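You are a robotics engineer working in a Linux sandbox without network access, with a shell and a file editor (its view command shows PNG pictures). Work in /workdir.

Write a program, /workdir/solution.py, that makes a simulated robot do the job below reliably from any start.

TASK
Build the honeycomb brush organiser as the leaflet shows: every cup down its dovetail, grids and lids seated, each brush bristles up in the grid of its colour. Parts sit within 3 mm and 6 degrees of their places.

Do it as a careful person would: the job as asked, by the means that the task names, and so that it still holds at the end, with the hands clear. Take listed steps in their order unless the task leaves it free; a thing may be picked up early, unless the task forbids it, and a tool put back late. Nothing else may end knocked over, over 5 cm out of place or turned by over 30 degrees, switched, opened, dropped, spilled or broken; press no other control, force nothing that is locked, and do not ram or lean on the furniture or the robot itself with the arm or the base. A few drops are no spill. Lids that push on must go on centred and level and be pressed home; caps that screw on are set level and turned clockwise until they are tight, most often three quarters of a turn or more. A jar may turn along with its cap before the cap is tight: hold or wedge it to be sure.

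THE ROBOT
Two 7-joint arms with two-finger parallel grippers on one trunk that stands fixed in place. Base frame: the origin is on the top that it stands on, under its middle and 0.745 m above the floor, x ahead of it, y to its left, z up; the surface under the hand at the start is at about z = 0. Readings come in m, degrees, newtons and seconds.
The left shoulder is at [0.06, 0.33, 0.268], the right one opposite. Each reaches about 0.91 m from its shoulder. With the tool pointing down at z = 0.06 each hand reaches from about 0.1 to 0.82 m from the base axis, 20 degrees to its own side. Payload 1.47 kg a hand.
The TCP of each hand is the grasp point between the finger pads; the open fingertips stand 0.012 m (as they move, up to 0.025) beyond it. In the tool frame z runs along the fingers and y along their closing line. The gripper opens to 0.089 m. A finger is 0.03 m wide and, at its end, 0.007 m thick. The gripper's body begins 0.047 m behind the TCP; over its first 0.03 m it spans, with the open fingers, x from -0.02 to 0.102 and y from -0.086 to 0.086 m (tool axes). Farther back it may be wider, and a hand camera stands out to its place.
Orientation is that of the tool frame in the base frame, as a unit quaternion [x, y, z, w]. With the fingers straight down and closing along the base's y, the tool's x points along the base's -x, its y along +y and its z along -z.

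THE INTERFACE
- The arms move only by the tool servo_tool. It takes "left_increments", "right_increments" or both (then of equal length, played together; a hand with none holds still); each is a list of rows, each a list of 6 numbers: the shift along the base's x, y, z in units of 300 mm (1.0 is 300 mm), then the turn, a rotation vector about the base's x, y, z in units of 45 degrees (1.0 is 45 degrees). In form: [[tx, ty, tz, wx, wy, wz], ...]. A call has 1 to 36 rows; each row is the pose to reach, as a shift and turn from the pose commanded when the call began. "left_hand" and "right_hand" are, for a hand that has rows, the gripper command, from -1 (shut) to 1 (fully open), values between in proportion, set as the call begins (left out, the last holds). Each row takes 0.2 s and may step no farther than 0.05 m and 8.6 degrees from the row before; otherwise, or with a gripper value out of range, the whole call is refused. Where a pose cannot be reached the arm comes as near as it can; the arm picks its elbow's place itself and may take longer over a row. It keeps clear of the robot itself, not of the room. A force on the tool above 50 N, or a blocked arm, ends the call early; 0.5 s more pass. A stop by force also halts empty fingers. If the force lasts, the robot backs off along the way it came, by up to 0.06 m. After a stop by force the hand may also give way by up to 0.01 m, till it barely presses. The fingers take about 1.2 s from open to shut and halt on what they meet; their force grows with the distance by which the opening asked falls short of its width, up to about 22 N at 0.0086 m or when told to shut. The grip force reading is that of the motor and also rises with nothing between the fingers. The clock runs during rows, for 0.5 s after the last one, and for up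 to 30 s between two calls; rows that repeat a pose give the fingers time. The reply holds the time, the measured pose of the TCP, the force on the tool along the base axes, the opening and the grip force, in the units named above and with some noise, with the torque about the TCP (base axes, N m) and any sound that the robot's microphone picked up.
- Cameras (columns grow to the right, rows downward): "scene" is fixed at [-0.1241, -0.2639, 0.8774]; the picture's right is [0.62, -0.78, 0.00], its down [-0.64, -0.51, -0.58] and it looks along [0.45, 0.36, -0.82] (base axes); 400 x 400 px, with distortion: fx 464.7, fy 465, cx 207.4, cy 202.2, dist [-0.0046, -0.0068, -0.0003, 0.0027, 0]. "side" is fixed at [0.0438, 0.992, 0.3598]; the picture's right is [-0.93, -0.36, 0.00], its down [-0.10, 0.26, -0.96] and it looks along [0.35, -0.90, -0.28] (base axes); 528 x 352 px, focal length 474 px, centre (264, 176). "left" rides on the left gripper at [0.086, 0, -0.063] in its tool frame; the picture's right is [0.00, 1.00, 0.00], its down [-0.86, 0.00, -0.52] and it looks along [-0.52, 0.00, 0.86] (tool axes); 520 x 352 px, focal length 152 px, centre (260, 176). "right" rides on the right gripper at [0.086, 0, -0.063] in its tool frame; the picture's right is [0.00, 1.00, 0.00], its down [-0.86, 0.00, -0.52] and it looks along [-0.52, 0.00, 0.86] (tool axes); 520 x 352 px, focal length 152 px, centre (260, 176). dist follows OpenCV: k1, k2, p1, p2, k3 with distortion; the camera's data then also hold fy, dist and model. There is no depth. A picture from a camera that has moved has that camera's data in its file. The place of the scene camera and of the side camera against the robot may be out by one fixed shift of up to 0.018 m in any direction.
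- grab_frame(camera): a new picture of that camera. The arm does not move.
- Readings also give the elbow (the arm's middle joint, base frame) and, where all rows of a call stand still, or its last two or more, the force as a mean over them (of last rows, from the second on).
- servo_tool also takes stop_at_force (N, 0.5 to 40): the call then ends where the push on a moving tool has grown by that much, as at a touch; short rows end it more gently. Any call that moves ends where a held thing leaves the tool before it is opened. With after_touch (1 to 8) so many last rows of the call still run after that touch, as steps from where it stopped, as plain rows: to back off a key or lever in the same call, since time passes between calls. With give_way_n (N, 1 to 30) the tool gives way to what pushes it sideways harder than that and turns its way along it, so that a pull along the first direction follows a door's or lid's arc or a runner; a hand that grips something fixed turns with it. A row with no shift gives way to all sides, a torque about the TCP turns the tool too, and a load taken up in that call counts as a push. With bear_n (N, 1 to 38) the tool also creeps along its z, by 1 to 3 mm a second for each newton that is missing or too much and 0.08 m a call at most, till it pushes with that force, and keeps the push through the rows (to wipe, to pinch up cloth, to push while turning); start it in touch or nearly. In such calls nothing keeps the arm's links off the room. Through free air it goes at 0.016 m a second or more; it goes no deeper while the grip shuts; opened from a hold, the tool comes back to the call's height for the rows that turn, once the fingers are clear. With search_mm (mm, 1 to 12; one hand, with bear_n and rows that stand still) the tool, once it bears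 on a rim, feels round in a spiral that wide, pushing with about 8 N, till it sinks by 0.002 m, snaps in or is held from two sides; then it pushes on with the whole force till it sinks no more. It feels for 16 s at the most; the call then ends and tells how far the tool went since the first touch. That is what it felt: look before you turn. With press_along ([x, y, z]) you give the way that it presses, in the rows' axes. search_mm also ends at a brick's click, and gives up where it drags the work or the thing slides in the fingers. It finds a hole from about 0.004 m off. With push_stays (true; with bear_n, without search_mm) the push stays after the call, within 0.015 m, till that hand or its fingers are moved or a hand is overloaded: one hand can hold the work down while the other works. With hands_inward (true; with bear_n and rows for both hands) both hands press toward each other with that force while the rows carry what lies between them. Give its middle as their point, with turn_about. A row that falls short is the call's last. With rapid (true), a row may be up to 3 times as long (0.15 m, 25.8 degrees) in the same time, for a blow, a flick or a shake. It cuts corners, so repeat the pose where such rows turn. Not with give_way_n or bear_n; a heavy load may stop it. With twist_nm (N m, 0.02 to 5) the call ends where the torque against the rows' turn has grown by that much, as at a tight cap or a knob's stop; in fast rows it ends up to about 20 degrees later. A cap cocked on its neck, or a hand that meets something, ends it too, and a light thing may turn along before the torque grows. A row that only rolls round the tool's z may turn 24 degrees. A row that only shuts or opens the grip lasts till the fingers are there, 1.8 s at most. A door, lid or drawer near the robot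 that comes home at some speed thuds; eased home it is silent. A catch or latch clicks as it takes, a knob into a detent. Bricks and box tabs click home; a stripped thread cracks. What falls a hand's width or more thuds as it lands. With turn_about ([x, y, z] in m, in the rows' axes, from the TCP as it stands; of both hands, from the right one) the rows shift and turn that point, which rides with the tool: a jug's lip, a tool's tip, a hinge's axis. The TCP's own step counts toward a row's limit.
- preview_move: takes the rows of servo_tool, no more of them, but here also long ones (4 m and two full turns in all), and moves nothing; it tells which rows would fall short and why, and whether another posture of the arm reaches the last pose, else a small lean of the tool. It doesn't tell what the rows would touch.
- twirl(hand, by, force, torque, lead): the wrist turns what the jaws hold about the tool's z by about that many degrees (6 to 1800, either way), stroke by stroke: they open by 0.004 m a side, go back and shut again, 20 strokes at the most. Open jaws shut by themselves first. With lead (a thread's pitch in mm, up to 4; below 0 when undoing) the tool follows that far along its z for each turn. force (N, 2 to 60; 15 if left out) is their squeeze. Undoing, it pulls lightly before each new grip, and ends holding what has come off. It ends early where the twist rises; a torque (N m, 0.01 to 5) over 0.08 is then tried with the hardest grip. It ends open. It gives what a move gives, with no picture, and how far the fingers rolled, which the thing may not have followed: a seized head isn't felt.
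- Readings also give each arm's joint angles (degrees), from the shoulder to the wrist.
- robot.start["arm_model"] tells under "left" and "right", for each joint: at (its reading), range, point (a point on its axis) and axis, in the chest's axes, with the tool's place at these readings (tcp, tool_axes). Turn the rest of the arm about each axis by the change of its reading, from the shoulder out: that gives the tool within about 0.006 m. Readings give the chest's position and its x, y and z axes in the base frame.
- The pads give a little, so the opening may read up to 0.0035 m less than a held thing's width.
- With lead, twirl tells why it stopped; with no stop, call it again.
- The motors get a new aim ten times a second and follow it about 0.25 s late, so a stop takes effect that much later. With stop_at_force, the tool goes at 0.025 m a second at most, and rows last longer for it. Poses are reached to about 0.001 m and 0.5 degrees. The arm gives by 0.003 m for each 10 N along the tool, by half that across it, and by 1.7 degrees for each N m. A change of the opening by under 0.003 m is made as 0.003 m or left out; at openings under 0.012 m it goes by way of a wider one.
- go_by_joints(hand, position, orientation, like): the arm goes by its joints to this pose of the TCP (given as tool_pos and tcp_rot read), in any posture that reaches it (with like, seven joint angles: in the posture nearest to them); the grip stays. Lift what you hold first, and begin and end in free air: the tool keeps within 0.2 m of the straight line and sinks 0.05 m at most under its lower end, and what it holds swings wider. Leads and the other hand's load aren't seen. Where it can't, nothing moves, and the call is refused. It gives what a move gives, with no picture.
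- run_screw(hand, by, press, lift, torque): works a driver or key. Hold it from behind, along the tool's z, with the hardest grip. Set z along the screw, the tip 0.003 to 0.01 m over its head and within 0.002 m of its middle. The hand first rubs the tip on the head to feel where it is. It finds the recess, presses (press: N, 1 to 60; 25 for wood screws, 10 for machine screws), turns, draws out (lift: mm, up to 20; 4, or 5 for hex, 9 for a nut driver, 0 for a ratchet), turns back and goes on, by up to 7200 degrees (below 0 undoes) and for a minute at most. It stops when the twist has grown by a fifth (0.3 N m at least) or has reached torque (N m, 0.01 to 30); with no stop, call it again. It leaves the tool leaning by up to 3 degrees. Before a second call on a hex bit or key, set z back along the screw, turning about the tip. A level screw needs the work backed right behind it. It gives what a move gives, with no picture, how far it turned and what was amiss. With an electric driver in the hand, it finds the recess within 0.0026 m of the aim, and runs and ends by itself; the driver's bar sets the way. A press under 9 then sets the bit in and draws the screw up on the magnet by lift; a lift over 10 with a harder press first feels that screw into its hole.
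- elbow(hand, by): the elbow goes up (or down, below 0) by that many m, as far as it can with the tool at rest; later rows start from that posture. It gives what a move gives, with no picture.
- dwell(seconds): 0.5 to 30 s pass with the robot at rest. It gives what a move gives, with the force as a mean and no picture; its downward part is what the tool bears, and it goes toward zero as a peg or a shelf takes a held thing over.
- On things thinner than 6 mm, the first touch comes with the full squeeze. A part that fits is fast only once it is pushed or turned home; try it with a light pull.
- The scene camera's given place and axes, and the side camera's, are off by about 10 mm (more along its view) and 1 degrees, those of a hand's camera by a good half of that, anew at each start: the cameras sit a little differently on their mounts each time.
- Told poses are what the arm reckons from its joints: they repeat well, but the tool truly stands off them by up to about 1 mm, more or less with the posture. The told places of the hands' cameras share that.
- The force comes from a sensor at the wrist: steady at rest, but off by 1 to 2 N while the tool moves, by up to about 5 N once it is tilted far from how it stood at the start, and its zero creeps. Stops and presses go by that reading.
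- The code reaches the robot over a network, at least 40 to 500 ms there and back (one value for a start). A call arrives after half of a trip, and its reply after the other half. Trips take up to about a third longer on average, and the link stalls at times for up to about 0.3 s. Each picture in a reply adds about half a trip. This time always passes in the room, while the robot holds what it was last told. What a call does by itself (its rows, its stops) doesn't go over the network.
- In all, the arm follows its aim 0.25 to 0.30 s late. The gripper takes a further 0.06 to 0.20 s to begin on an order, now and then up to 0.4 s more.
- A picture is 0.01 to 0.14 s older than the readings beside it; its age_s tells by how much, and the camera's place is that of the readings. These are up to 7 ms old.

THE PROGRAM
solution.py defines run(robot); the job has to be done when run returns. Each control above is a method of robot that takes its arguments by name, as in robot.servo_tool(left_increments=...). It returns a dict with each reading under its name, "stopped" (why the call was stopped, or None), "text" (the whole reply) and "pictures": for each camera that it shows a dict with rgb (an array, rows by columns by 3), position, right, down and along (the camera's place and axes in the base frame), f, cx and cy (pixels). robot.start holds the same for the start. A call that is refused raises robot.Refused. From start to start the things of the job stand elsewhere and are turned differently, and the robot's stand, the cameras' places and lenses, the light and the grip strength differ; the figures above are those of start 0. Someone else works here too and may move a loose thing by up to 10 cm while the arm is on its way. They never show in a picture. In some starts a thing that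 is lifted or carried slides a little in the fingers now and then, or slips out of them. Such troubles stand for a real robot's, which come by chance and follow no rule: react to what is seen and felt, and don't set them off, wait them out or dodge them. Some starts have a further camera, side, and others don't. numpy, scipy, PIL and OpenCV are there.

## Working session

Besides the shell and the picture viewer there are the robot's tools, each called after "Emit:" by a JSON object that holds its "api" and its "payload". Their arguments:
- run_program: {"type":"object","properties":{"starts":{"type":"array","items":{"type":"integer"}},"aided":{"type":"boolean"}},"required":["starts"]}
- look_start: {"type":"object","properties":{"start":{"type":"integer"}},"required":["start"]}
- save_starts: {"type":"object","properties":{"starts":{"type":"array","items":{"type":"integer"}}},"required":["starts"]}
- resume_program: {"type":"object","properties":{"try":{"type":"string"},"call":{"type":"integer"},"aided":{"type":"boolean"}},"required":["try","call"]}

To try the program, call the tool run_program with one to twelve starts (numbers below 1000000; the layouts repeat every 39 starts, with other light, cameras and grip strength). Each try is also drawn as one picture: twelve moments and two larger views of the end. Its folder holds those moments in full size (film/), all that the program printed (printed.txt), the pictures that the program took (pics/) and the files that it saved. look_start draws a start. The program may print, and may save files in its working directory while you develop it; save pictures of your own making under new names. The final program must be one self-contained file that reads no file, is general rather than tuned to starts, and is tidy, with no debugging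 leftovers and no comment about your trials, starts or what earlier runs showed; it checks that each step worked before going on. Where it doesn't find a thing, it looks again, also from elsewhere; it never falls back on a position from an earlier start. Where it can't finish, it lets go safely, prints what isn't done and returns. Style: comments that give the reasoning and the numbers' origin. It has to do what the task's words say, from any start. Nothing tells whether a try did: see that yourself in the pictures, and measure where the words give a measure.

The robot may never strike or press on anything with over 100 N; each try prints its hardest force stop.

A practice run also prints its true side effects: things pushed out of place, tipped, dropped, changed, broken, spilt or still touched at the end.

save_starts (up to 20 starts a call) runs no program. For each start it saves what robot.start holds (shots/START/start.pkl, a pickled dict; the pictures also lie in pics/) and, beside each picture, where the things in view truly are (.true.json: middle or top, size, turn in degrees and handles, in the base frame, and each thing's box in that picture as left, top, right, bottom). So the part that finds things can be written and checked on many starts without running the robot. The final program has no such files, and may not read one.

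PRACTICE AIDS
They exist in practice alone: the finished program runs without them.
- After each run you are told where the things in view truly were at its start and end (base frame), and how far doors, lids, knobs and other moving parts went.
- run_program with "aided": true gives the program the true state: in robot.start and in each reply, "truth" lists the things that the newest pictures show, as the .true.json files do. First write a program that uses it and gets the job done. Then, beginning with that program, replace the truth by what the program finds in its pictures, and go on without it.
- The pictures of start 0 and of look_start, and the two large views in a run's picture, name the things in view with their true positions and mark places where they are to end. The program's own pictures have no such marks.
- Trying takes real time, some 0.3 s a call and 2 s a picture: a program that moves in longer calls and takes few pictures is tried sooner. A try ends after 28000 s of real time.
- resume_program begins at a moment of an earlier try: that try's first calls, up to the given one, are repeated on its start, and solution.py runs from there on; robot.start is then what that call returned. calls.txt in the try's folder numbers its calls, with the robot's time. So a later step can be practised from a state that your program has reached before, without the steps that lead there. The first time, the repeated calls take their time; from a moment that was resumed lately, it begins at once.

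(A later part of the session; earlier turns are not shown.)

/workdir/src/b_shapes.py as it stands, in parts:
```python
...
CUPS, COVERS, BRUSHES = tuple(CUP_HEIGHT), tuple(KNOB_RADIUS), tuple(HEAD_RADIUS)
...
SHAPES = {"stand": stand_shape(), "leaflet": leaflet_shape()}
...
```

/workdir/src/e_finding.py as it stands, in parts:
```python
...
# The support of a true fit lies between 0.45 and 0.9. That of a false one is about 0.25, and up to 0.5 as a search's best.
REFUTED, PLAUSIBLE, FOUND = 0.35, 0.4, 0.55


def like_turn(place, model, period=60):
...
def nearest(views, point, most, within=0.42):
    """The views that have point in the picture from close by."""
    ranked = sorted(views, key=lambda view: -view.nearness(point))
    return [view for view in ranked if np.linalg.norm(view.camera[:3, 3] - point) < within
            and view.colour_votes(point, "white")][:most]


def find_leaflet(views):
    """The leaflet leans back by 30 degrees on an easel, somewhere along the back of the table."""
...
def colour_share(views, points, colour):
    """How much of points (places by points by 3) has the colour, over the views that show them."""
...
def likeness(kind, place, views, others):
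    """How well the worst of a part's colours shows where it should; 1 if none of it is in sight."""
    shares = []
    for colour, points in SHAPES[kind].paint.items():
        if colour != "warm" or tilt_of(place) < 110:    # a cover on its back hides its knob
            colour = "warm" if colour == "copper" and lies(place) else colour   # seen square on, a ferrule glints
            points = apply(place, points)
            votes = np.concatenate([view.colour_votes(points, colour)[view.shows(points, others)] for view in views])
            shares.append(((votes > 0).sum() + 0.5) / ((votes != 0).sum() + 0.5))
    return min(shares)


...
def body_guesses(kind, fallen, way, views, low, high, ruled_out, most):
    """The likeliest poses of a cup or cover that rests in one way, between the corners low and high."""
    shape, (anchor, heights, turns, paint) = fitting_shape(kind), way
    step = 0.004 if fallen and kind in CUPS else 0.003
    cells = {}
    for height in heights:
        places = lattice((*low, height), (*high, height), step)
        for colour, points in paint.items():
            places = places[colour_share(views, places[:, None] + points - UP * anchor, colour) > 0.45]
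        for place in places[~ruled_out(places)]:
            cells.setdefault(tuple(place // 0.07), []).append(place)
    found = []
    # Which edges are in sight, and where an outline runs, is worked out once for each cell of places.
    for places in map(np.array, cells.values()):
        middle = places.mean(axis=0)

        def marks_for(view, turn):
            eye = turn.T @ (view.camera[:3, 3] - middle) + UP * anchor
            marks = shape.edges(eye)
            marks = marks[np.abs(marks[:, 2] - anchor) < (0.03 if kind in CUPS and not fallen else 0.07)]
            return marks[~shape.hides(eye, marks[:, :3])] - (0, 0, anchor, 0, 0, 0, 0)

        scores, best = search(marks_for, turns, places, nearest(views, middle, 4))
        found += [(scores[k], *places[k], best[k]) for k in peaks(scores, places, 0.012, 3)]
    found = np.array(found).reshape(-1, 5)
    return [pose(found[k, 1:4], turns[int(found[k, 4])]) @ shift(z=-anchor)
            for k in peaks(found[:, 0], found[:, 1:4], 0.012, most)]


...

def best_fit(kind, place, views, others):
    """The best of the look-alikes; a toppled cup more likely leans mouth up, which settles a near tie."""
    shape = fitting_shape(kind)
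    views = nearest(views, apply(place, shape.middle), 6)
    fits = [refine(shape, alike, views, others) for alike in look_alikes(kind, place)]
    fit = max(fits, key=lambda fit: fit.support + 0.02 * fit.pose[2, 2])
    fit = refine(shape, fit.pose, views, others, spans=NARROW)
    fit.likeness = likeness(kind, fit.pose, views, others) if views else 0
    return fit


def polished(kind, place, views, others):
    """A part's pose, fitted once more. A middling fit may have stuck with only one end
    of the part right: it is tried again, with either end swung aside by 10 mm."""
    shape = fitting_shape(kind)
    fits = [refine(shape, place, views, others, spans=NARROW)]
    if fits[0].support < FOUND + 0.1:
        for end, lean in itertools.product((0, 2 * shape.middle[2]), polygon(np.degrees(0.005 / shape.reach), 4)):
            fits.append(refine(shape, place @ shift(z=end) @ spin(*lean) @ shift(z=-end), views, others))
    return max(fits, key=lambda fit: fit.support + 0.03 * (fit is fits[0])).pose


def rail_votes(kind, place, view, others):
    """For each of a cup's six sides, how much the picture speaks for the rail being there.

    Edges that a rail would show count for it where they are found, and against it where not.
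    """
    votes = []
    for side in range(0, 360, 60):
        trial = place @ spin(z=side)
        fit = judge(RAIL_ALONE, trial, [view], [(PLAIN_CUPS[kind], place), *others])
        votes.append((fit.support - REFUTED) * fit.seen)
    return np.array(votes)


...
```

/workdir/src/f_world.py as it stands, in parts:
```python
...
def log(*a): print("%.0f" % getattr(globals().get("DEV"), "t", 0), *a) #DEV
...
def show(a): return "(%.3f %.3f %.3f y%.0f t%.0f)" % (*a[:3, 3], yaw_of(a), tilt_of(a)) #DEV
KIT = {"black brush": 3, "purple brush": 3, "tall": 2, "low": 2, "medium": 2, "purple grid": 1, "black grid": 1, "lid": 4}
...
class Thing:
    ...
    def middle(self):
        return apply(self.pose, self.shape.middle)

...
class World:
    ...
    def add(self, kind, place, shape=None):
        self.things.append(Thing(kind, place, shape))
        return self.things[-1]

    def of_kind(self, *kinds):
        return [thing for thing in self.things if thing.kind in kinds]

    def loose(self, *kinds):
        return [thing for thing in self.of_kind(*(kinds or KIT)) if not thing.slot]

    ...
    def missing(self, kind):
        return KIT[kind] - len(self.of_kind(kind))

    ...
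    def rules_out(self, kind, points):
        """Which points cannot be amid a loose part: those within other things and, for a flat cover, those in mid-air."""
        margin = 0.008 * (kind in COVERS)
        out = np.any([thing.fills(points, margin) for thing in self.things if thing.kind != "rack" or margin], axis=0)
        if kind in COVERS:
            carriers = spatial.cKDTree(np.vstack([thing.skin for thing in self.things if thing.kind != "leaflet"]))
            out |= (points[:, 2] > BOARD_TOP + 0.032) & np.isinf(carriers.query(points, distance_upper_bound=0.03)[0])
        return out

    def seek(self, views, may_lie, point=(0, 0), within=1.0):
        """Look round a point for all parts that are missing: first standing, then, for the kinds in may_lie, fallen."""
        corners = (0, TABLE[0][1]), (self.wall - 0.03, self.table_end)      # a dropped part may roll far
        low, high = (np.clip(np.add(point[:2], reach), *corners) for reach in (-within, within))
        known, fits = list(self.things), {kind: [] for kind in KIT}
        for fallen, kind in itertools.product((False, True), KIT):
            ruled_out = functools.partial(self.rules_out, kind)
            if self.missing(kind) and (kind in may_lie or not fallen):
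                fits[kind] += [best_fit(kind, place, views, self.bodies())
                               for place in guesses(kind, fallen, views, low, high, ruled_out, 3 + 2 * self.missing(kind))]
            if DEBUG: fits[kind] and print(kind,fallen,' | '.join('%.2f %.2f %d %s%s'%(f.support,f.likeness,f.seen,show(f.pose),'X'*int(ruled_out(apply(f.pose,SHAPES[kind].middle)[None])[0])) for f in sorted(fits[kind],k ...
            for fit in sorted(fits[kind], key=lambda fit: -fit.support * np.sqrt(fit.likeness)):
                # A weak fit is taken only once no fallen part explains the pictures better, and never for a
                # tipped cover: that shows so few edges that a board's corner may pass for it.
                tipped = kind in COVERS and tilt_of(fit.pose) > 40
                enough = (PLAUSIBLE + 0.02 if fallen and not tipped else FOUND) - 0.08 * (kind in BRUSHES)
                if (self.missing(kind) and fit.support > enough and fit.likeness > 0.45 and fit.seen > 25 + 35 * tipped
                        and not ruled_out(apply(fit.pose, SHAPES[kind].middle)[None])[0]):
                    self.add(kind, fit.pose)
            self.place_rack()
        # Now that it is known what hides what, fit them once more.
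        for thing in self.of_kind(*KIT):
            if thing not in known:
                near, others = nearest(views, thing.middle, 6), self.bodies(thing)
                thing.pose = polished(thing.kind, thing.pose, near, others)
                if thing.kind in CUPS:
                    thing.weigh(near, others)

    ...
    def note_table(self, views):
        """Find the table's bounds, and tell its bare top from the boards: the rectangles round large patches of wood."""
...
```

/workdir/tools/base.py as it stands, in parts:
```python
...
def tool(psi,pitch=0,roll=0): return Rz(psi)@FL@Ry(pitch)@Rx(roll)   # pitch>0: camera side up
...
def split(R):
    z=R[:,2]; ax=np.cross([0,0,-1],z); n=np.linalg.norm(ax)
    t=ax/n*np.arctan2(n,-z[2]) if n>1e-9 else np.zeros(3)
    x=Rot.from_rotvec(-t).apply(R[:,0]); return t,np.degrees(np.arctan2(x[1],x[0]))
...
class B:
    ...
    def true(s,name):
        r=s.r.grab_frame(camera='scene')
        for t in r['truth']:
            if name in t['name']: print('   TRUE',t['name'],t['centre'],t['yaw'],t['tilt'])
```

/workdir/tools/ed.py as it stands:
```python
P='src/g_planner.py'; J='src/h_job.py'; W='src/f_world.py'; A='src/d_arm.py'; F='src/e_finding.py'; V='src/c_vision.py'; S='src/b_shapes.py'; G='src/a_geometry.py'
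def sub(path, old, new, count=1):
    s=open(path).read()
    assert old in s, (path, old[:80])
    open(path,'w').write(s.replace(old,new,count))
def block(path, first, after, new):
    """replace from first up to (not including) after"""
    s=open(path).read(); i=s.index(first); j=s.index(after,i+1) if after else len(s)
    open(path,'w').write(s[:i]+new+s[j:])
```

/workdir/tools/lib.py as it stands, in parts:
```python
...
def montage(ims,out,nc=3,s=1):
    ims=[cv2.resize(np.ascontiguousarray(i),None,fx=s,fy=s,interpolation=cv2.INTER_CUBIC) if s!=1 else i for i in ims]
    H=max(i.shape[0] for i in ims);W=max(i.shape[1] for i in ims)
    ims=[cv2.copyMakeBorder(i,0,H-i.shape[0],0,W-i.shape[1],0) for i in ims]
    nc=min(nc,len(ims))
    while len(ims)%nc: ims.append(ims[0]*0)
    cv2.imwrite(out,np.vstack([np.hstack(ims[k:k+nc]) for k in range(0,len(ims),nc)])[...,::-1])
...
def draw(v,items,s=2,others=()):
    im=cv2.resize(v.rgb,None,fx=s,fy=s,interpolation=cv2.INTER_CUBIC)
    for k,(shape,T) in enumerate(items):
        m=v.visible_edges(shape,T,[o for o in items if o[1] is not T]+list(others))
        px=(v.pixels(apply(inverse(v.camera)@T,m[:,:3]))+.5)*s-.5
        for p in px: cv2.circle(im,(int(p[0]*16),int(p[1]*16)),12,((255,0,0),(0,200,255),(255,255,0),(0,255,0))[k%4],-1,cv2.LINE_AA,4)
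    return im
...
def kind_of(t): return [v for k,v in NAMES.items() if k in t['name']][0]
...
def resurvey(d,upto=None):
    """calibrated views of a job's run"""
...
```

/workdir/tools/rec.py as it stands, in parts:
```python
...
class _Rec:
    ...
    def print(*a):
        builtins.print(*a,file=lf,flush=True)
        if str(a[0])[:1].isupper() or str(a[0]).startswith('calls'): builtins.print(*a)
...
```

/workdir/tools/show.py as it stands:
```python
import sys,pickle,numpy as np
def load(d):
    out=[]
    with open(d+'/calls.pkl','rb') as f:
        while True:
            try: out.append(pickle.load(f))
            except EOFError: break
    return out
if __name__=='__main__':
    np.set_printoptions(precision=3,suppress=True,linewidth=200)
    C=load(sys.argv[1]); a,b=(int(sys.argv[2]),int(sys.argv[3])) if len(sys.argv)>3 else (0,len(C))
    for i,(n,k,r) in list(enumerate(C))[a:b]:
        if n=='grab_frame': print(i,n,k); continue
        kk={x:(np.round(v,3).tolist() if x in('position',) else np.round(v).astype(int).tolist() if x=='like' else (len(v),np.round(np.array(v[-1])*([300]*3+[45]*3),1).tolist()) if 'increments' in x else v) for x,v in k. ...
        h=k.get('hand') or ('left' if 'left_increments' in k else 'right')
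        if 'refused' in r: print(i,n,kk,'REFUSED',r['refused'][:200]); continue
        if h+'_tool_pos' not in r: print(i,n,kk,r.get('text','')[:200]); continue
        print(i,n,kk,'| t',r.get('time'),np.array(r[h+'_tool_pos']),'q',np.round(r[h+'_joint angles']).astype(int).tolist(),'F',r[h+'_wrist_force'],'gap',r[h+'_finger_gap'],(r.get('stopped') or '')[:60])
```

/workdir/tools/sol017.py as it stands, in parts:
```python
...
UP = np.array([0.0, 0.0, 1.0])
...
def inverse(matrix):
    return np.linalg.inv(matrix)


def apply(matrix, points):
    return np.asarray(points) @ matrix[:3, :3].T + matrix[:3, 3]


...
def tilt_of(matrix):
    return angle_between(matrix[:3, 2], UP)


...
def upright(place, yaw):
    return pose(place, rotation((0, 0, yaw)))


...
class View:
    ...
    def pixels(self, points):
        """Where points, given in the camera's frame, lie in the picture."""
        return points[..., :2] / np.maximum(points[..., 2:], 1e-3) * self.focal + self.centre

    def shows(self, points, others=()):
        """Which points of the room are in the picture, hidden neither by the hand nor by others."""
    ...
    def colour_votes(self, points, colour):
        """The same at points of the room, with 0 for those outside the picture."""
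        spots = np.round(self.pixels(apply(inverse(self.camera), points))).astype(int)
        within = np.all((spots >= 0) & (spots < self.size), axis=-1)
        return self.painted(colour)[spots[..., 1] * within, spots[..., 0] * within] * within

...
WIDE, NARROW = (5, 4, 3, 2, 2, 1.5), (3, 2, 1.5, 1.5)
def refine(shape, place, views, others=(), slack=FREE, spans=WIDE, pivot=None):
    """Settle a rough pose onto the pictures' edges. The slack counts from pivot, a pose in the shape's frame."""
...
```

```bash
cd /workdir && cat /tmp/bash_jobs.1000/1cf87a6e83f5/stdout | cut -c1-330; wc -l /tmp/m0.txt /tmp/m1.txt; sed -n 296,312p runs/029_start49/log.txt | cut -c1-170; sed -n 393,400p runs/029_start49/log.txt | cut -c1-170; cat > /tmp/g49.py <<'EOF'
from lib import *
C,A,V,stand=resurvey('runs/029_start49'); ims=[]
for t in (511,513.4,514.4,590,591,594,598,600):
    v=min(V,key=lambda v:abs(v.t-t)); s=C[v.n][2]['snap']
    P=v.tool@inverse(s['grasp']); c=v.pixels(apply(inverse(v.camera)@P,UP*.01))
    im=draw(v,[(SHAPES[s['held']],P)],4); ims.append(cv2.getRectSubPix(im,(380,380),tuple(map(float,c*4)))); print(v.t)
montage(ims,'/tmp/m.png',4)
C,A,V,stand=resurvey('runs/029_start61'); ims=[]
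for v in V:
    if 735<v.t<775:
        s=C[v.n][2]['snap']; it=[(SHAPES[k],p) for k,p,b in s['things'] if 'purple grid' in k]; ims.append(draw(v,it,1)); print(v.t)
montage(ims[:6],'/tmp/m2.png',3)
EOF
./py /tmp/g49.py; grep -A14 "not between" runs/029_start61/log.txt | cut -c1-200 | grep -v travel; grep -A8 "not between" runs/029_start61/log.txt | grep -o "purple grid([^)]*)"
```

```text
runs/027_start30 wall 0.744 end 0.81 21 lost [('purple brush', [0.367, -0.11, 0.01])] extra [('purple brush', [0.364, -0.113, 0.01])] cpu 50
runs/023_start25 wall 0.744 end 0.81 20 lost [('medium', [0.204, 0.533, 0.005])] extra [('purple brush', [0.408, -0.156, 0.008]), ('medium', [0.361, -0.104, 0.019])] cpu 144
runs/022_start21 wall 0.744 end 0.81 18 lost [('purple brush', [0.401, -0.166, 0.008])] extra [] cpu 54
runs/021_start14 wall 0.744 end 0.71 21 lost [] extra [('purple grid', [0.311, -0.131, 0.008])] cpu 38
runs/020_start2 wall 0.744 end 0.81 20 lost [('purple brush', [0.407, -0.157, 0.009])] extra [('black brush', [0.409, -0.111, 0.01])] cpu 36
runs/029_start64 wall 0.744 end 0.81 20 lost [] extra [('purple brush', [0.408, -0.156, 0.008])] cpu 56
runs/029_start50 wall 0.744 end 0.86 20 lost [('black brush', [0.408, -0.06, 0.009]), ('purple brush', [0.407, -0.104, 0.005])] extra [('purple brush', [0.408, -0.098, 0.009])] cpu 54
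runs/027_start27 wall 0.744 end 0.81 21 lost [('black brush', [0.366, -0.071, 0.008])] extra [('black brush', [0.365, -0.064, 0.006])] cpu 37
runs/025_start20 wall 0.744 end 0.81 18 lost [] extra [('purple brush', [0.399, -0.165, 0.009])] cpu 37
runs/025_start18 wall 0.740 end 0.81 21 lost [('black brush', [0.402, -0.104, 0.009])] extra [('black brush', [0.404, -0.111, 0.008])] cpu 37
runs/023_start4 wall 0.744 end 0.81 20 lost [('black brush', [0.405, -0.108, 0.009])] extra [('black brush', [0.408, -0.112, 0.01])] cpu 81
runs/023_start32 wall 0.748 end 0.81 21 lost [] extra [('black brush', [0.402, -0.109, 0.009]), ('lid', [0.309, -0.136, 0.029])] cpu 173
runs/022_start9 wall 0.744 end 0.81 21 lost [('black brush', [0.408, -0.106, 0.008])] extra [('black brush', [0.408, -0.112, 0.009]), ('purple grid', [0.37, 0.158, -0.001])] cpu 56
runs/022_start16 wall 0.740 end 0.81 21 lost [('black grid', [0.477, 0.135, 0.068])] extra [('black grid', [0.361, 0.058, 0.024])] cpu 71
runs/021_start36 wall 0.744 end 0.91 21 lost [] extra [('purple brush', [0.408, -0.056, 0.008])] cpu 41
runs/021_start11 wall 0.748 end 0.86 21 lost [] extra [('purple grid', [0.317, 0.025, 0.007])] cpu 56
  22 /tmp/m0.txt
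  22 /tmp/m1.txt
  44 total
494 lower 12 d(0.7 -1.5 -1.2|-0.0 -0.0 -0.1) [-2.9  2.6  8.1]
498 hub 0.69 54 d(0.3 -0.1 -0.0|0.0 0.0 0.1)
498 seated? black grid 0.59 66 d(1.0 -0.8 -1.3|1.2 -0.5 0.0) home 0.59 d(1.4 -0.1 -0.0|-0.0 -0.0 0.1)
498 PICK purple grid (0.406 0.038 0.001 y109 t1) left grasp (0.000 -0.000 0.039 y-120 t0) cost 0.0 0.0 0.3  to (0.267 0.097 0.095 y49 t0)
498 travel left (0.407 0.039 0.155 y-95 t179) [39, 2, 0, 127, 2, 51, 28] 1
501 sight purple grid 0.61 63 like 1.00 d(-0.0 0.1 -0.3|0.6 -1.2 -0.1)
503 sight purple grid 0.62 69 like 1.00 d(-0.7 -1.0 -0.5|0.2 -0.8 0.2)
506 down d(0.2 0.4 0.3|0.2 0.1 -0.0) [-0.4  0.3  0. ]
508 grip 0.0121 [-0.3  0.2  0.1]
510 travel left (0.267 0.097 0.186 y55 t180) [48, -29, 0, 151, 0, 58, -23] 1
512   free 0.69 > 0.68 45 d(-0.6 1.3 -0.0|-0.3 -0.2 0.4)
512 held purple grid d(-0.7 1.5 -0.0|-0.3 -0.1 0.4) 
512 hub 0.66 53 d(-0.5 0.8 -0.0|0.0 0.0 0.4)
512 base 0.54 57 d(-0.4 -1.3 0.0|0.0 0.0 0.2) 
513   free 0.64 > 0.64 45 d(-0.4 1.3 -0.2|-0.1 -5.9 -0.1)
513 held purple grid d(-0.8 1.4 -0.1|-0.3 -0.4 1.1) 
513 hub 0.63 51 d(0.2 -0.2 -0.0|-0.0 0.0 0.0)
607 lower 10 d(0.4 -0.2 7.1|-0.3 -0.3 -0.2) [-0.2  0.   0.5]
610 entry [-0.3  1.7  0. ] d(0.3 1.6 0.2|0.1 0.3 0.3) [-0.3  0.2 -0.3]
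611 lower 5 d(0.4 2.0 7.3|0.2 0.4 0.3) [-0.4  0.4  0.5]
613 lower 10 d(0.6 1.7 7.3|0.2 0.4 0.3) [-0.2  0.1  0.5]
616 entry [ 0.3 -1.7  0. ] d(0.7 -1.1 0.5|-0.3 0.0 0.3) [-0.4  0.4 -0.1]
617 lower 5 d(1.2 -1.4 7.2|-0.2 0.1 0.3) [-0.6  0.7  1. ]
618 lower 10 d(1.0 -2.2 7.2|-0.2 -0.2 0.3) [-0.3  0.2  0.5]
621 entry [-0.6  3.3  0. ] d(-0.3 3.2 -0.0|-0.2 -0.2 -0.2) [-0.4  0.2 -0.1]
511.6
512.9
514.3
589.7
591.3
594.5
597.5
600.2
735.7
738.5
750.4
752.1
754.9
757.6
763.0
765.6
774.6
Setback: the purple grid is not between the fingers.
758 world stand(0.364 0.211 0.000 y-90 t0); leaflet(0.525 0.200 0.000 y2 t30); black brush(0.366 -0.157 0.008 y0 t0); black brush(0.365 -0.066 0.008 y-7 t0); purple brush(0.365 -0.112 0.007 y-2 t0); p
758 PICK purple grid (0.284 -0.045 0.009 y-4 t1) left grasp (0.000 0.000 0.039 y-60 t0) cost 0.0 0.0 0.3  to (0.409 0.185 0.095 y30 t0)
763 sight purple grid 0.58 56 like 1.00 d(0.0 -0.9 0.3|0.1 -0.2 -0.2)
766 sight purple grid 0.61 70 like 1.00 d(1.0 -0.4 -0.2|-1.3 -0.1 -0.7)
768 down d(-0.2 -0.5 -0.3|0.2 0.0 -0.3) [-0.7  0.4  0.5]
769 grip 0.0122 [-0.7  0.2  0.5]
775   free 0.67 > 0.68 41 d(-0.5 -0.4 -0.2|0.2 0.9 -1.6)
775 held purple grid d(-0.3 -0.4 -0.0|0.2 0.6 -1.5) 
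purple grid(0.284 -0.045 0.009 y-4 t1)
```

View /tmp/m.png

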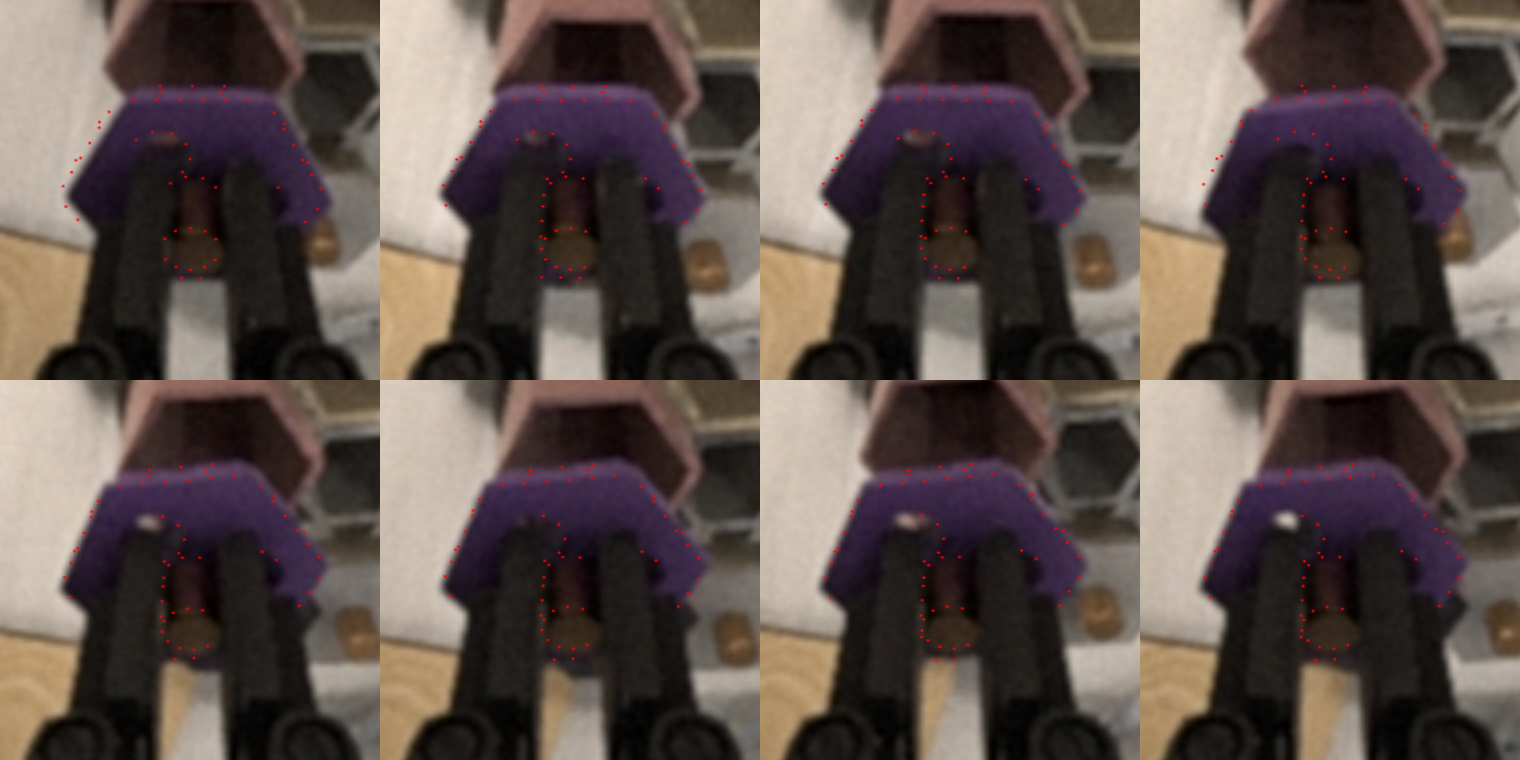

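```bash
cd /workdir && cat > /tmp/gx.py <<'EOF'
import sys,glob
from lib import *
import lib,re
if sys.argv[1]=='old':
    for _f in sorted(glob.glob('/workdir/src_bak_029/*.py')): exec(compile(open(_f).read(),_f,'exec'),lib.__dict__)
    from lib import *
lib.DEBUG=True
for d,kind in (('runs/023_start25','medium'),('runs/023_start32','lid'),('runs/022_start9','purple grid'),('runs/022_start16','black grid')):
    C,A,V,stand=resurvey(d)
    txt=open(d+'/printed.txt').read()
    t=[int(m) for m in re.findall(r'^(\d+) calibrated right',txt,re.M)][0]
    V=[v for v in V if v.t<=t+1]
    import io,contextlib; b=io.StringIO()
    with contextlib.redirect_stdout(b):
        W=World(); W.stand=W.add('stand',stand); W.add('leaflet',find_leaflet(V).pose); W.note_table(V); W.seek(V,CUPS+COVERS)
    print(sys.argv[1],d,[l for l in b.getvalue().split('\n') if l.startswith(kind)])
    print('  FOUND',[show(t.pose) for t in W.of_kind(kind)],'rack',bool(W.rack))
    T={tuple(t['centre']):t for f in glob.glob('shots/%s/pics/*.true.json'%d.split('start')[1]) for t in json.load(open(f))['things'] if kind_of(t)==kind}
    print('  TRUE',[(t['centre'],t['tilt']) for t in T.values()],flush=True)
EOF
(./py /tmp/gx.py old > /tmp/m0.txt 2>&1 & ./py /tmp/gx.py new > /tmp/m1.txt 2>&1; wait); cat /tmp/m0.txt /tmp/m1.txt
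```

```text
old runs/023_start25 ['medium False 0.55 0.71 334 (0.385 0.474 0.009 y47 t0) | 0.51 0.87 322 (0.204 0.533 0.005 y-176 t14) | 0.51 0.87 322 (0.205 0.533 0.005 y-176 t14) | 0.49 0.72 155 (0.386 0.471 0.074 y48 t174) | 0.37 0.70 338 (0.383 0.473 0.006 y36 t6)', 'medium True 0.55 0.71 334 (0.385 0.474 0.009 y47 t0)X | 0.51 0.87 322 (0.204 0.533 0.005 y-176 t14) | 0.51 0.87 322 (0.205 0.533 0.005 y-176 t14) | 0.49 0.72 155 (0.386 0.471 0.074 y48 t174)X | 0.44 1.00 236 (0.359 -0.088 0.034 y47 t85)']
  FOUND ['(0.385 0.474 0.009 y167 t0)', '(0.204 0.533 0.005 y4 t14)'] rack False
  TRUE [([0.198, 0.534, 0.04], 11), ([0.382, 0.475, 0.043], 0)]
old runs/023_start32 ['lid False 0.82 0.43 186 (0.308 -0.136 0.007 y33 t1) | 0.80 0.76 248 (0.248 -0.159 0.007 y33 t1) | 0.77 0.83 231 (0.243 -0.080 0.008 y33 t1) | 0.65 0.92 259 (0.222 0.015 0.008 y21 t2) | 0.44 0.92 263 (0.219 0.015 0.007 y59 t5)', 'lid True 0.82 0.43 186 (0.308 -0.136 0.007 y33 t1) | 0.82 0.43 186 (0.308 -0.136 0.007 y33 t1) | 0.80 0.76 248 (0.248 -0.159 0.007 y33 t1)X | 0.77 0.83 231 (0.243 -0.080 0.008 y33 t1)X | 0.72 0.52 232 (0.309 -0.136 0.008 y153 t2)']
  FOUND ['(0.248 -0.159 0.007 y33 t1)', '(0.243 -0.080 0.008 y33 t1)', '(0.222 0.015 0.008 y21 t2)', '(0.309 -0.136 0.030 y86 t179)'] rack True
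  TRUE [([0.222, 0.015, 0.022], 0), ([0.243, -0.08, 0.022], 0)]
old runs/022_start9 ['purple grid False 0.77 0.52 350 (0.370 0.158 -0.001 y-11 t1) | 0.77 0.52 351 (0.370 0.158 -0.001 y-131 t1)', 'purple grid True 0.77 0.52 350 (0.370 0.158 -0.001 y-11 t1)X | 0.77 0.52 351 (0.370 0.158 -0.001 y-131 t1)X']
  FOUND ['(0.370 0.158 -0.001 y-11 t1)'] rack True
  TRUE [([0.37, 0.158, 0.014], 0)]
old runs/022_start16 ['black grid False 0.67 0.44 376 (0.358 0.053 0.003 y71 t16) | 0.37 0.60 383 (0.350 0.059 0.014 y69 t13) | 0.32 0.20 46 (0.180 0.799 0.011 y-136 t14) | 0.25 0.52 360 (0.365 0.070 0.016 y-87 t24) | 0.21 0.42 370 (0.344 0.034 0.008 y46 t3)', 'black grid True 0.67 0.44 376 (0.358 0.053 0.003 y71 t16) | 0.67 0.44 376 (0.358 0.053 0.003 y71 t16) | 0.55 0.97 142 (0.357 0.056 0.023 y-32 t171) | 0.46 0.68 360 (0.356 0.055 0.011 y67 t24) | 0.42 0.97 126 (0.364 0.056 0.027 y-179 t149)']
  FOUND ['(0.356 0.055 0.011 y66 t24)'] rack True
  TRUE [([0.359, 0.056, 0.019], 13)]
new runs/023_start25 ['medium False 0.55 0.71 334 (0.385 0.474 0.009 y47 t0) | 0.52 0.90 322 (0.204 0.533 0.005 y-176 t14) | 0.51 0.87 322 (0.204 0.533 0.005 y-176 t14) | 0.46 0.72 164 (0.387 0.471 0.075 y78 t173) | 0.27 0.87 331 (0.183 0.547 0.003 y-10 t18)', 'medium True 0.84 1.00 80 (0.361 -0.104 0.020 y49 t87) | 0.55 0.71 334 (0.385 0.474 0.009 y47 t0)X | 0.52 0.90 322 (0.204 0.533 0.005 y-176 t14) | 0.51 0.87 322 (0.204 0.533 0.005 y-176 t14) | 0.46 0.72 164 (0.387 0.471 0.075 y78 t173)X']
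  FOUND ['(0.385 0.474 0.009 y167 t0)', '(0.361 -0.104 0.019 y47 t87)'] rack True
  TRUE [([0.198, 0.534, 0.04], 11), ([0.382, 0.475, 0.043], 0)]
new runs/023_start32 ['lid False 0.82 0.43 186 (0.308 -0.136 0.007 y33 t1) | 0.80 0.76 248 (0.248 -0.159 0.007 y33 t1) | 0.80 0.76 248 (0.248 -0.159 0.007 y33 t1) | 0.77 0.83 231 (0.243 -0.080 0.008 y33 t1) | 0.65 0.92 259 (0.222 0.015 0.008 y21 t2)', 'lid True 0.82 0.43 186 (0.308 -0.136 0.007 y33 t1) | 0.82 0.43 186 (0.308 -0.136 0.007 y33 t1) | 0.80 0.76 248 (0.248 -0.159 0.007 y33 t1)X | 0.80 0.76 248 (0.248 -0.159 0.007 y33 t1)X | 0.77 0.83 231 (0.243 -0.080 0.008 y33 t1)X']
  FOUND ['(0.248 -0.159 0.007 y33 t1)', '(0.243 -0.080 0.008 y33 t1)', '(0.222 0.015 0.008 y21 t2)', '(0.309 -0.136 0.029 y170 t179)'] rack True
  TRUE [([0.222, 0.015, 0.022], 0), ([0.243, -0.08, 0.022], 0)]
new runs/022_start9 ['purple grid False 0.77 1.00 351 (0.370 0.158 -0.001 y-131 t1) | 0.76 1.00 351 (0.370 0.158 -0.001 y-131 t1) | 0.36 0.81 348 (0.363 0.156 0.005 y-139 t15) | 0.26 0.51 332 (0.373 0.142 -0.003 y6 t24) | 0.26 0.26 321 (0.349 0.136 0.001 y80 t22)', 'purple grid True 0.77 1.00 351 (0.370 0.158 -0.001 y-131 t1)X | 0.76 1.00 351 (0.370 0.158 -0.001 y-131 t1)X | 0.36 0.81 348 (0.363 0.156 0.005 y-139 t15)X | 0.26 0.51 332 (0.373 0.142 -0.003 y6 t24)X | 0.26 0.26 321 (0.349 0.136 0.001 y80 t22)X']
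  FOUND ['(0.370 0.158 -0.001 y-131 t1)'] rack True
  TRUE [([0.37, 0.158, 0.014], 0)]
new runs/022_start16 ['black grid False 0.67 0.44 378 (0.358 0.053 0.003 y71 t16) | 0.36 0.68 371 (0.355 0.066 0.007 y-35 t16) | 0.32 0.20 46 (0.181 0.798 0.014 y-136 t15) | 0.22 0.20 386 (0.371 0.034 0.005 y-149 t16) | 0.20 0.40 372 (0.344 0.031 0.007 y-57 t10)', 'black grid True 0.70 1.00 33 (0.181 0.788 0.013 y129 t63) | 0.67 0.44 376 (0.358 0.053 0.003 y71 t16) | 0.67 0.44 378 (0.358 0.053 0.003 y71 t16) | 0.61 0.97 113 (0.361 0.058 0.024 y-147 t163) | 0.54 1.00 16 (0.007 -0.019 0.032 y47 t136)']
  FOUND ['(0.361 0.058 0.024 y-149 t163)'] rack True
  TRUE [([0.359, 0.056, 0.019], 13)]
```

```bash
cd /workdir && cat > /tmp/gy.py <<'EOF'
from lib import *
import re
ims=[]
for d,kind,P in (('runs/023_start32','lid',upright((0.308,-0.136,0.007),33)),('runs/022_start16','black grid',upright((0.358,0.053,0.005),71))):
    C,A,V,stand=resurvey(d)
    txt=open(d+'/printed.txt').read()
    t=[int(m) for m in re.findall(r'^(\d+) calibrated right',txt,re.M)][0]
    V=nearest([v for v in V if v.t<=t+1],P[:3,3]+UP*.013,6)
    P=refine(SHAPES[kind],refine(SHAPES[kind],P,V).pose,V).pose; print(show(P))
    for col,pts in SHAPES[kind].paint.items():
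        p=apply(P,pts); print(kind,col,[ (v.colour_votes(p,col)*v.shows(p)).tolist() for v in V])
    for v in V:
        c=v.pixels(apply(inverse(v.camera)@P,UP*.01)); ims.append(cv2.getRectSubPix(draw(v,[(SHAPES[kind],P)],4),(250,250),tuple(map(float,c*4))))
montage(ims,'/tmp/m.png',6)
EOF
./py /tmp/gy.py
```

```text
(0.308 -0.136 0.007 y34 t1)
lid warm [[-1, -1], [1, 1], [-1, -1], [-1, -1], [1, 1]]
lid white [[1, 1, 1, 1, 1, 1], [-1, 1, 1, 1, 1, 1], [1, 1, 1, 1, 1, 1], [1, 1, 1, 1, 1, 1], [1, 1, 1, 1, 1, 1]]
(0.358 0.053 0.003 y72 t15)
black grid warm [[-1, -1], [-1, -1], [1, 1], [1, 1], [1, -1], [-1, -1]]
black grid dark grey [[1, 1, 1, 1, 1, 1], [1, 1, -1, 1, 1, 1], [1, 1, 1, 1, 1, 1], [1, 1, 1, 1, 1, 1], [1, 1, 1, 1, 1, 1], [1, 1, 1, 1, 1, 1]]
```

View /tmp/m.png

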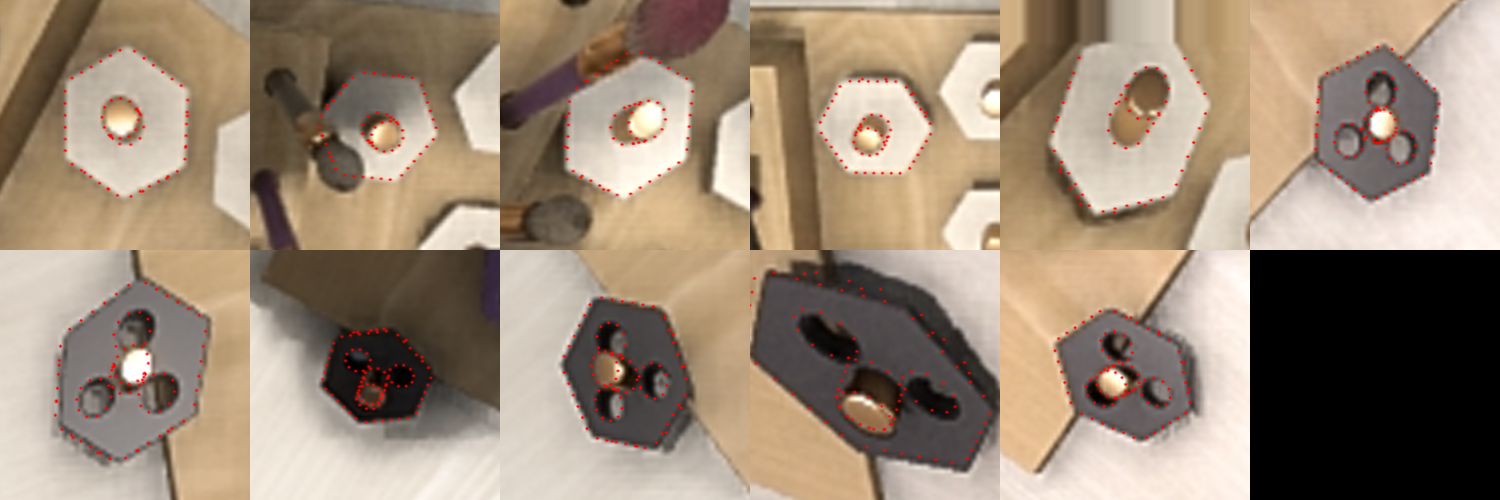

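```bash
cd /workdir && sed -n 1,14p src/e_finding.py && ./py - <<'EOF'
from ed import *
sub(F,'''REFUTED, PLAUSIBLE, FOUND = 0.35, 0.4, 0.55
''','''REFUTED, PLAUSIBLE, FOUND = 0.35, 0.4, 0.55
GLINT = {"warm": 0.65, "copper": 0.75}      # knobs and ferrules glint, and show their colour in only this share of views
''')
sub(F,'''            shares.append(((votes > 0).sum() + 0.5) / ((votes != 0).sum() + 0.5))
    return min(shares)''','''            shares.append(((votes > 0).sum() + 0.5) / ((votes != 0).sum() + 0.5) / GLINT.get(colour, 1))
    return min(shares)''')
sub(F,'''            places = places[colour_share(views, places[:, None] + points - UP * anchor, colour) > 0.45]''',
'''            places = places[colour_share(views, places[:, None] + points - UP * anchor, colour) > 0.45 * GLINT.get(colour, 1)]''')
sub(W,'''        margin = 0.008 * (kind in COVERS)
''','''        margin = 0.008 * (kind not in BRUSHES)
''')
sub(F,'''    fit = refine(shape, fit.pose, views, others, spans=NARROW)
    fit.likeness''','''    fit = polished(kind, fit.pose, views, others)
    fit.likeness''')
s=open(F).read(); a=s.index('def polished'); b=s.index('def rail_votes'); body=s[a:b]; s=s[:a]+s[b:]
body=body.replace("A part's pose, fitted once more.","A part fitted once more.").replace("fits[0].support < FOUND + 0.1","REFUTED < fits[0].support < FOUND + 0.1").replace("(fit is fits[0])).pose","(fit is fits[0]))")
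s=s.replace('def best_fit',body+'def best_fit'); open(F,'w').write(s)
sub(W,'''thing.pose = polished(thing.kind, thing.pose, near, others)''','''thing.pose = polished(thing.kind, thing.pose, near, others).pose''')
EOF
cat > /tmp/reseek.py <<'EOF'
from lib import *
import re,time
seen=set(); L=[]
for d in sorted(glob.glob('runs/0[23][0-9]_*'))[::-1]:
    if not os.path.exists(d+'/calls.pkl') or '028' in d or '026_' in d: continue
    s=int(d.split('start')[1])
    if s not in seen: seen.add(s); L.append(d)
for d in L[int(sys.argv[1])::2]:
    C,A,V,stand=resurvey(d); s=int(d.split('start')[1])%39
    txt=open(d+('/log.txt' if os.path.exists(d+'/log.txt') else '/printed.txt')).read()
    t=[int(m) for m in re.findall(r'^(\d+) calibrated right',txt,re.M)][0]
    V=[v for v in V if v.t<=t+1]; t0=time.process_time()
    W=World(); W.stand=W.add('stand',stand); W.add('leaflet',find_leaflet(V).pose); W.note_table(V); W.seek(V,CUPS+COVERS)
    T=list({(t['name'],tuple(t['centre'])):t for f in glob.glob('shots/%d/pics/*.true.json'%s) for t in json.load(open(f))['things']}.values())
    out=[]
    for th in W.loose():
        c=[t for t in T if kind_of(t)==th.kind]; m=apply(th.pose,(.003 if th.kind in CUPS else 0,0,th.shape.middle[2]))
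        t=min(c,key=lambda t:np.linalg.norm(m-t['centre']),default=None); e=np.linalg.norm(m-t['centre'])*1000 if t else 999
        if e>30 and len(c)<KIT[th.kind]:
            if tilt_of(th.pose)>5: out.append('?%s%s'%(th.kind,show(th.pose)))
        elif e>(7 if th.in_doubt else 4) or abs(tilt_of(th.pose)-t['tilt'])>4: out.append('%s%s e%.0f t%d'%(th.kind,show(th.pose),e,t['tilt']))
    print(d,'missing',[k for k in KIT if W.missing(k)],out,'cpu %.0f'%(time.process_time()-t0),flush=True)
EOF
(timeout 2500 ./py /tmp/reseek.py 0 > /tmp/m0.txt 2>&1 & timeout 2500 ./py /tmp/reseek.py 1 > /tmp/m1.txt 2>&1; wait); cat /tmp/m0.txt /tmp/m1.txt | grep -v "missing \[\] \[\]"
```

```text
# ----------------------------------------------------------------------------
# Finding the stand, and on it the true place of a hand's camera.
# ----------------------------------------------------------------------------
STAND = SHAPES["stand"]
HUB_MARKS = STAND.marks[STAND.marks[:, 2] > HUB_TOP - 1e-4]
SIXTH_TURNS = [rotation((0, 0, yaw)) for yaw in range(0, 60, 10)]
# The support of a true fit lies between 0.45 and 0.9. That of a false one is about 0.25, and up to 0.5 as a search's best.
REFUTED, PLAUSIBLE, FOUND = 0.35, 0.4, 0.55


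def like_turn(place, model, period=60):
    """Of a symmetric thing's equal poses, the one turned most like the model."""
Still running in the background as job /tmp/bash_jobs.1000/57934ff0049a (pid 15930).
```

```bash
cd /workdir && cat /tmp/m0.txt /tmp/m1.txt | grep -v "missing \[\] \[\]" | cut -c1-260; cat /tmp/m0.txt /tmp/m1.txt | wc -l
```

```text
runs/029_start65 missing [] ['?low(0.390 0.480 0.006 y-101 t14)'] cpu 40
runs/029_start61 missing [] ['?low(0.429 0.582 0.003 y-29 t15)'] cpu 64
runs/029_start53 missing [] ['purple brush(0.353 -0.217 0.011 y-0 t1) e4 t0'] cpu 76
runs/029_start49 missing [] ['?low(0.435 0.499 0.009 y86 t16)'] cpu 53
runs/027_start38 missing [] ['?lid(0.208 -0.215 0.006 y-152 t14)'] cpu 36
runs/027_start35 missing [] ['?low(0.337 0.604 0.005 y-173 t13)'] cpu 35
runs/027_start30 missing [] ['black brush(0.367 -0.156 0.011 y3 t1) e4 t0'] cpu 37
runs/027_start28 missing [] ['?lid(0.224 -0.193 0.007 y-75 t18)'] cpu 34
runs/027_start26 missing [] ['?low(0.389 0.480 0.007 y-101 t14)'] cpu 33
runs/025_start15 missing [] ['?low(0.435 0.556 0.006 y-133 t15)', '?lid(0.206 -0.168 0.005 y-142 t13)'] cpu 36
runs/024_start17 missing [] ['?low(0.409 0.488 0.006 y-165 t14)'] cpu 34
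runs/024_start10 missing [] ['purple brush(0.408 -0.253 0.011 y8 t1) e5 t0', '?low(0.438 0.498 0.006 y86 t14)'] cpu 35
runs/023_start34 missing [] ['?low(0.402 0.552 0.005 y-46 t13)', '?lid(0.211 -0.224 0.006 y-78 t15)'] cpu 37
runs/023_start25 missing ['black brush'] ['low(0.322 0.582 0.008 y-165 t5) e1 t0', '?low(0.437 0.573 0.003 y17 t16)'] cpu 110
runs/022_start33 missing [] ['?low(0.387 0.596 0.005 y-155 t15)', '?lid(0.210 -0.188 0.006 y-165 t14)'] cpu 31
runs/022_start21 missing ['black brush'] [] cpu 31
runs/021_start5 missing ['black brush'] ['?lid(0.211 -0.178 0.005 y-159 t15)'] cpu 34
runs/020_start2 missing [] ['?low(0.376 0.593 0.007 y175 t14)'] cpu 34
runs/029_start64 missing ['black brush'] ['?low(0.437 0.574 0.005 y17 t12)'] cpu 52
runs/029_start56 missing [] ['?low(0.409 0.487 0.006 y-165 t14)'] cpu 38
runs/029_start50 missing [] ['black brush(0.409 -0.060 -0.000 y-1 t1) e7 t0'] cpu 52
runs/029_start104 missing [] ['?low(0.389 0.480 0.006 y-101 t14)'] cpu 33
runs/027_start37 missing [] ['?low(0.308 0.498 0.006 y-177 t14)'] cpu 34
runs/027_start31 missing [] ['?low(0.382 0.549 0.006 y156 t13)'] cpu 36
runs/027_start29 missing [] ['?low(0.428 0.563 0.005 y-107 t10)'] cpu 51
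runs/027_start27 missing [] ['black brush(0.365 -0.063 0.006 y0 t4) e4 t0', '?lid(0.211 -0.178 0.004 y-134 t16)'] cpu 35
runs/027_start24 missing [] ['?lid(0.205 -0.090 0.004 y156 t11)'] cpu 36
runs/025_start20 missing ['purple brush'] ['?low(0.440 0.594 0.004 y-102 t12)'] cpu 34
runs/024_start8 missing ['black brush'] ['?low(0.434 0.402 0.006 y114 t16)'] cpu 34
runs/023_start32 missing [] ['?low(0.426 0.572 0.003 y-27 t16)', 'low(0.301 0.567 0.007 y-90 t9) e3 t0'] cpu 110
runs/022_start22 missing [] ['?low(0.430 0.582 0.006 y-30 t14)', 'black brush(0.362 -0.077 0.007 y-0 t1) e12 t0'] cpu 47
runs/022_start16 missing [] ['?lid(0.215 -0.184 0.007 y-155 t17)'] cpu 33
runs/021_start36 missing [] ['?lid(0.216 -0.096 0.006 y-95 t19)'] cpu 33
runs/020_start0 missing [] ['?lid(0.218 -0.213 0.008 y-134 t19)'] cpu 37
44
```

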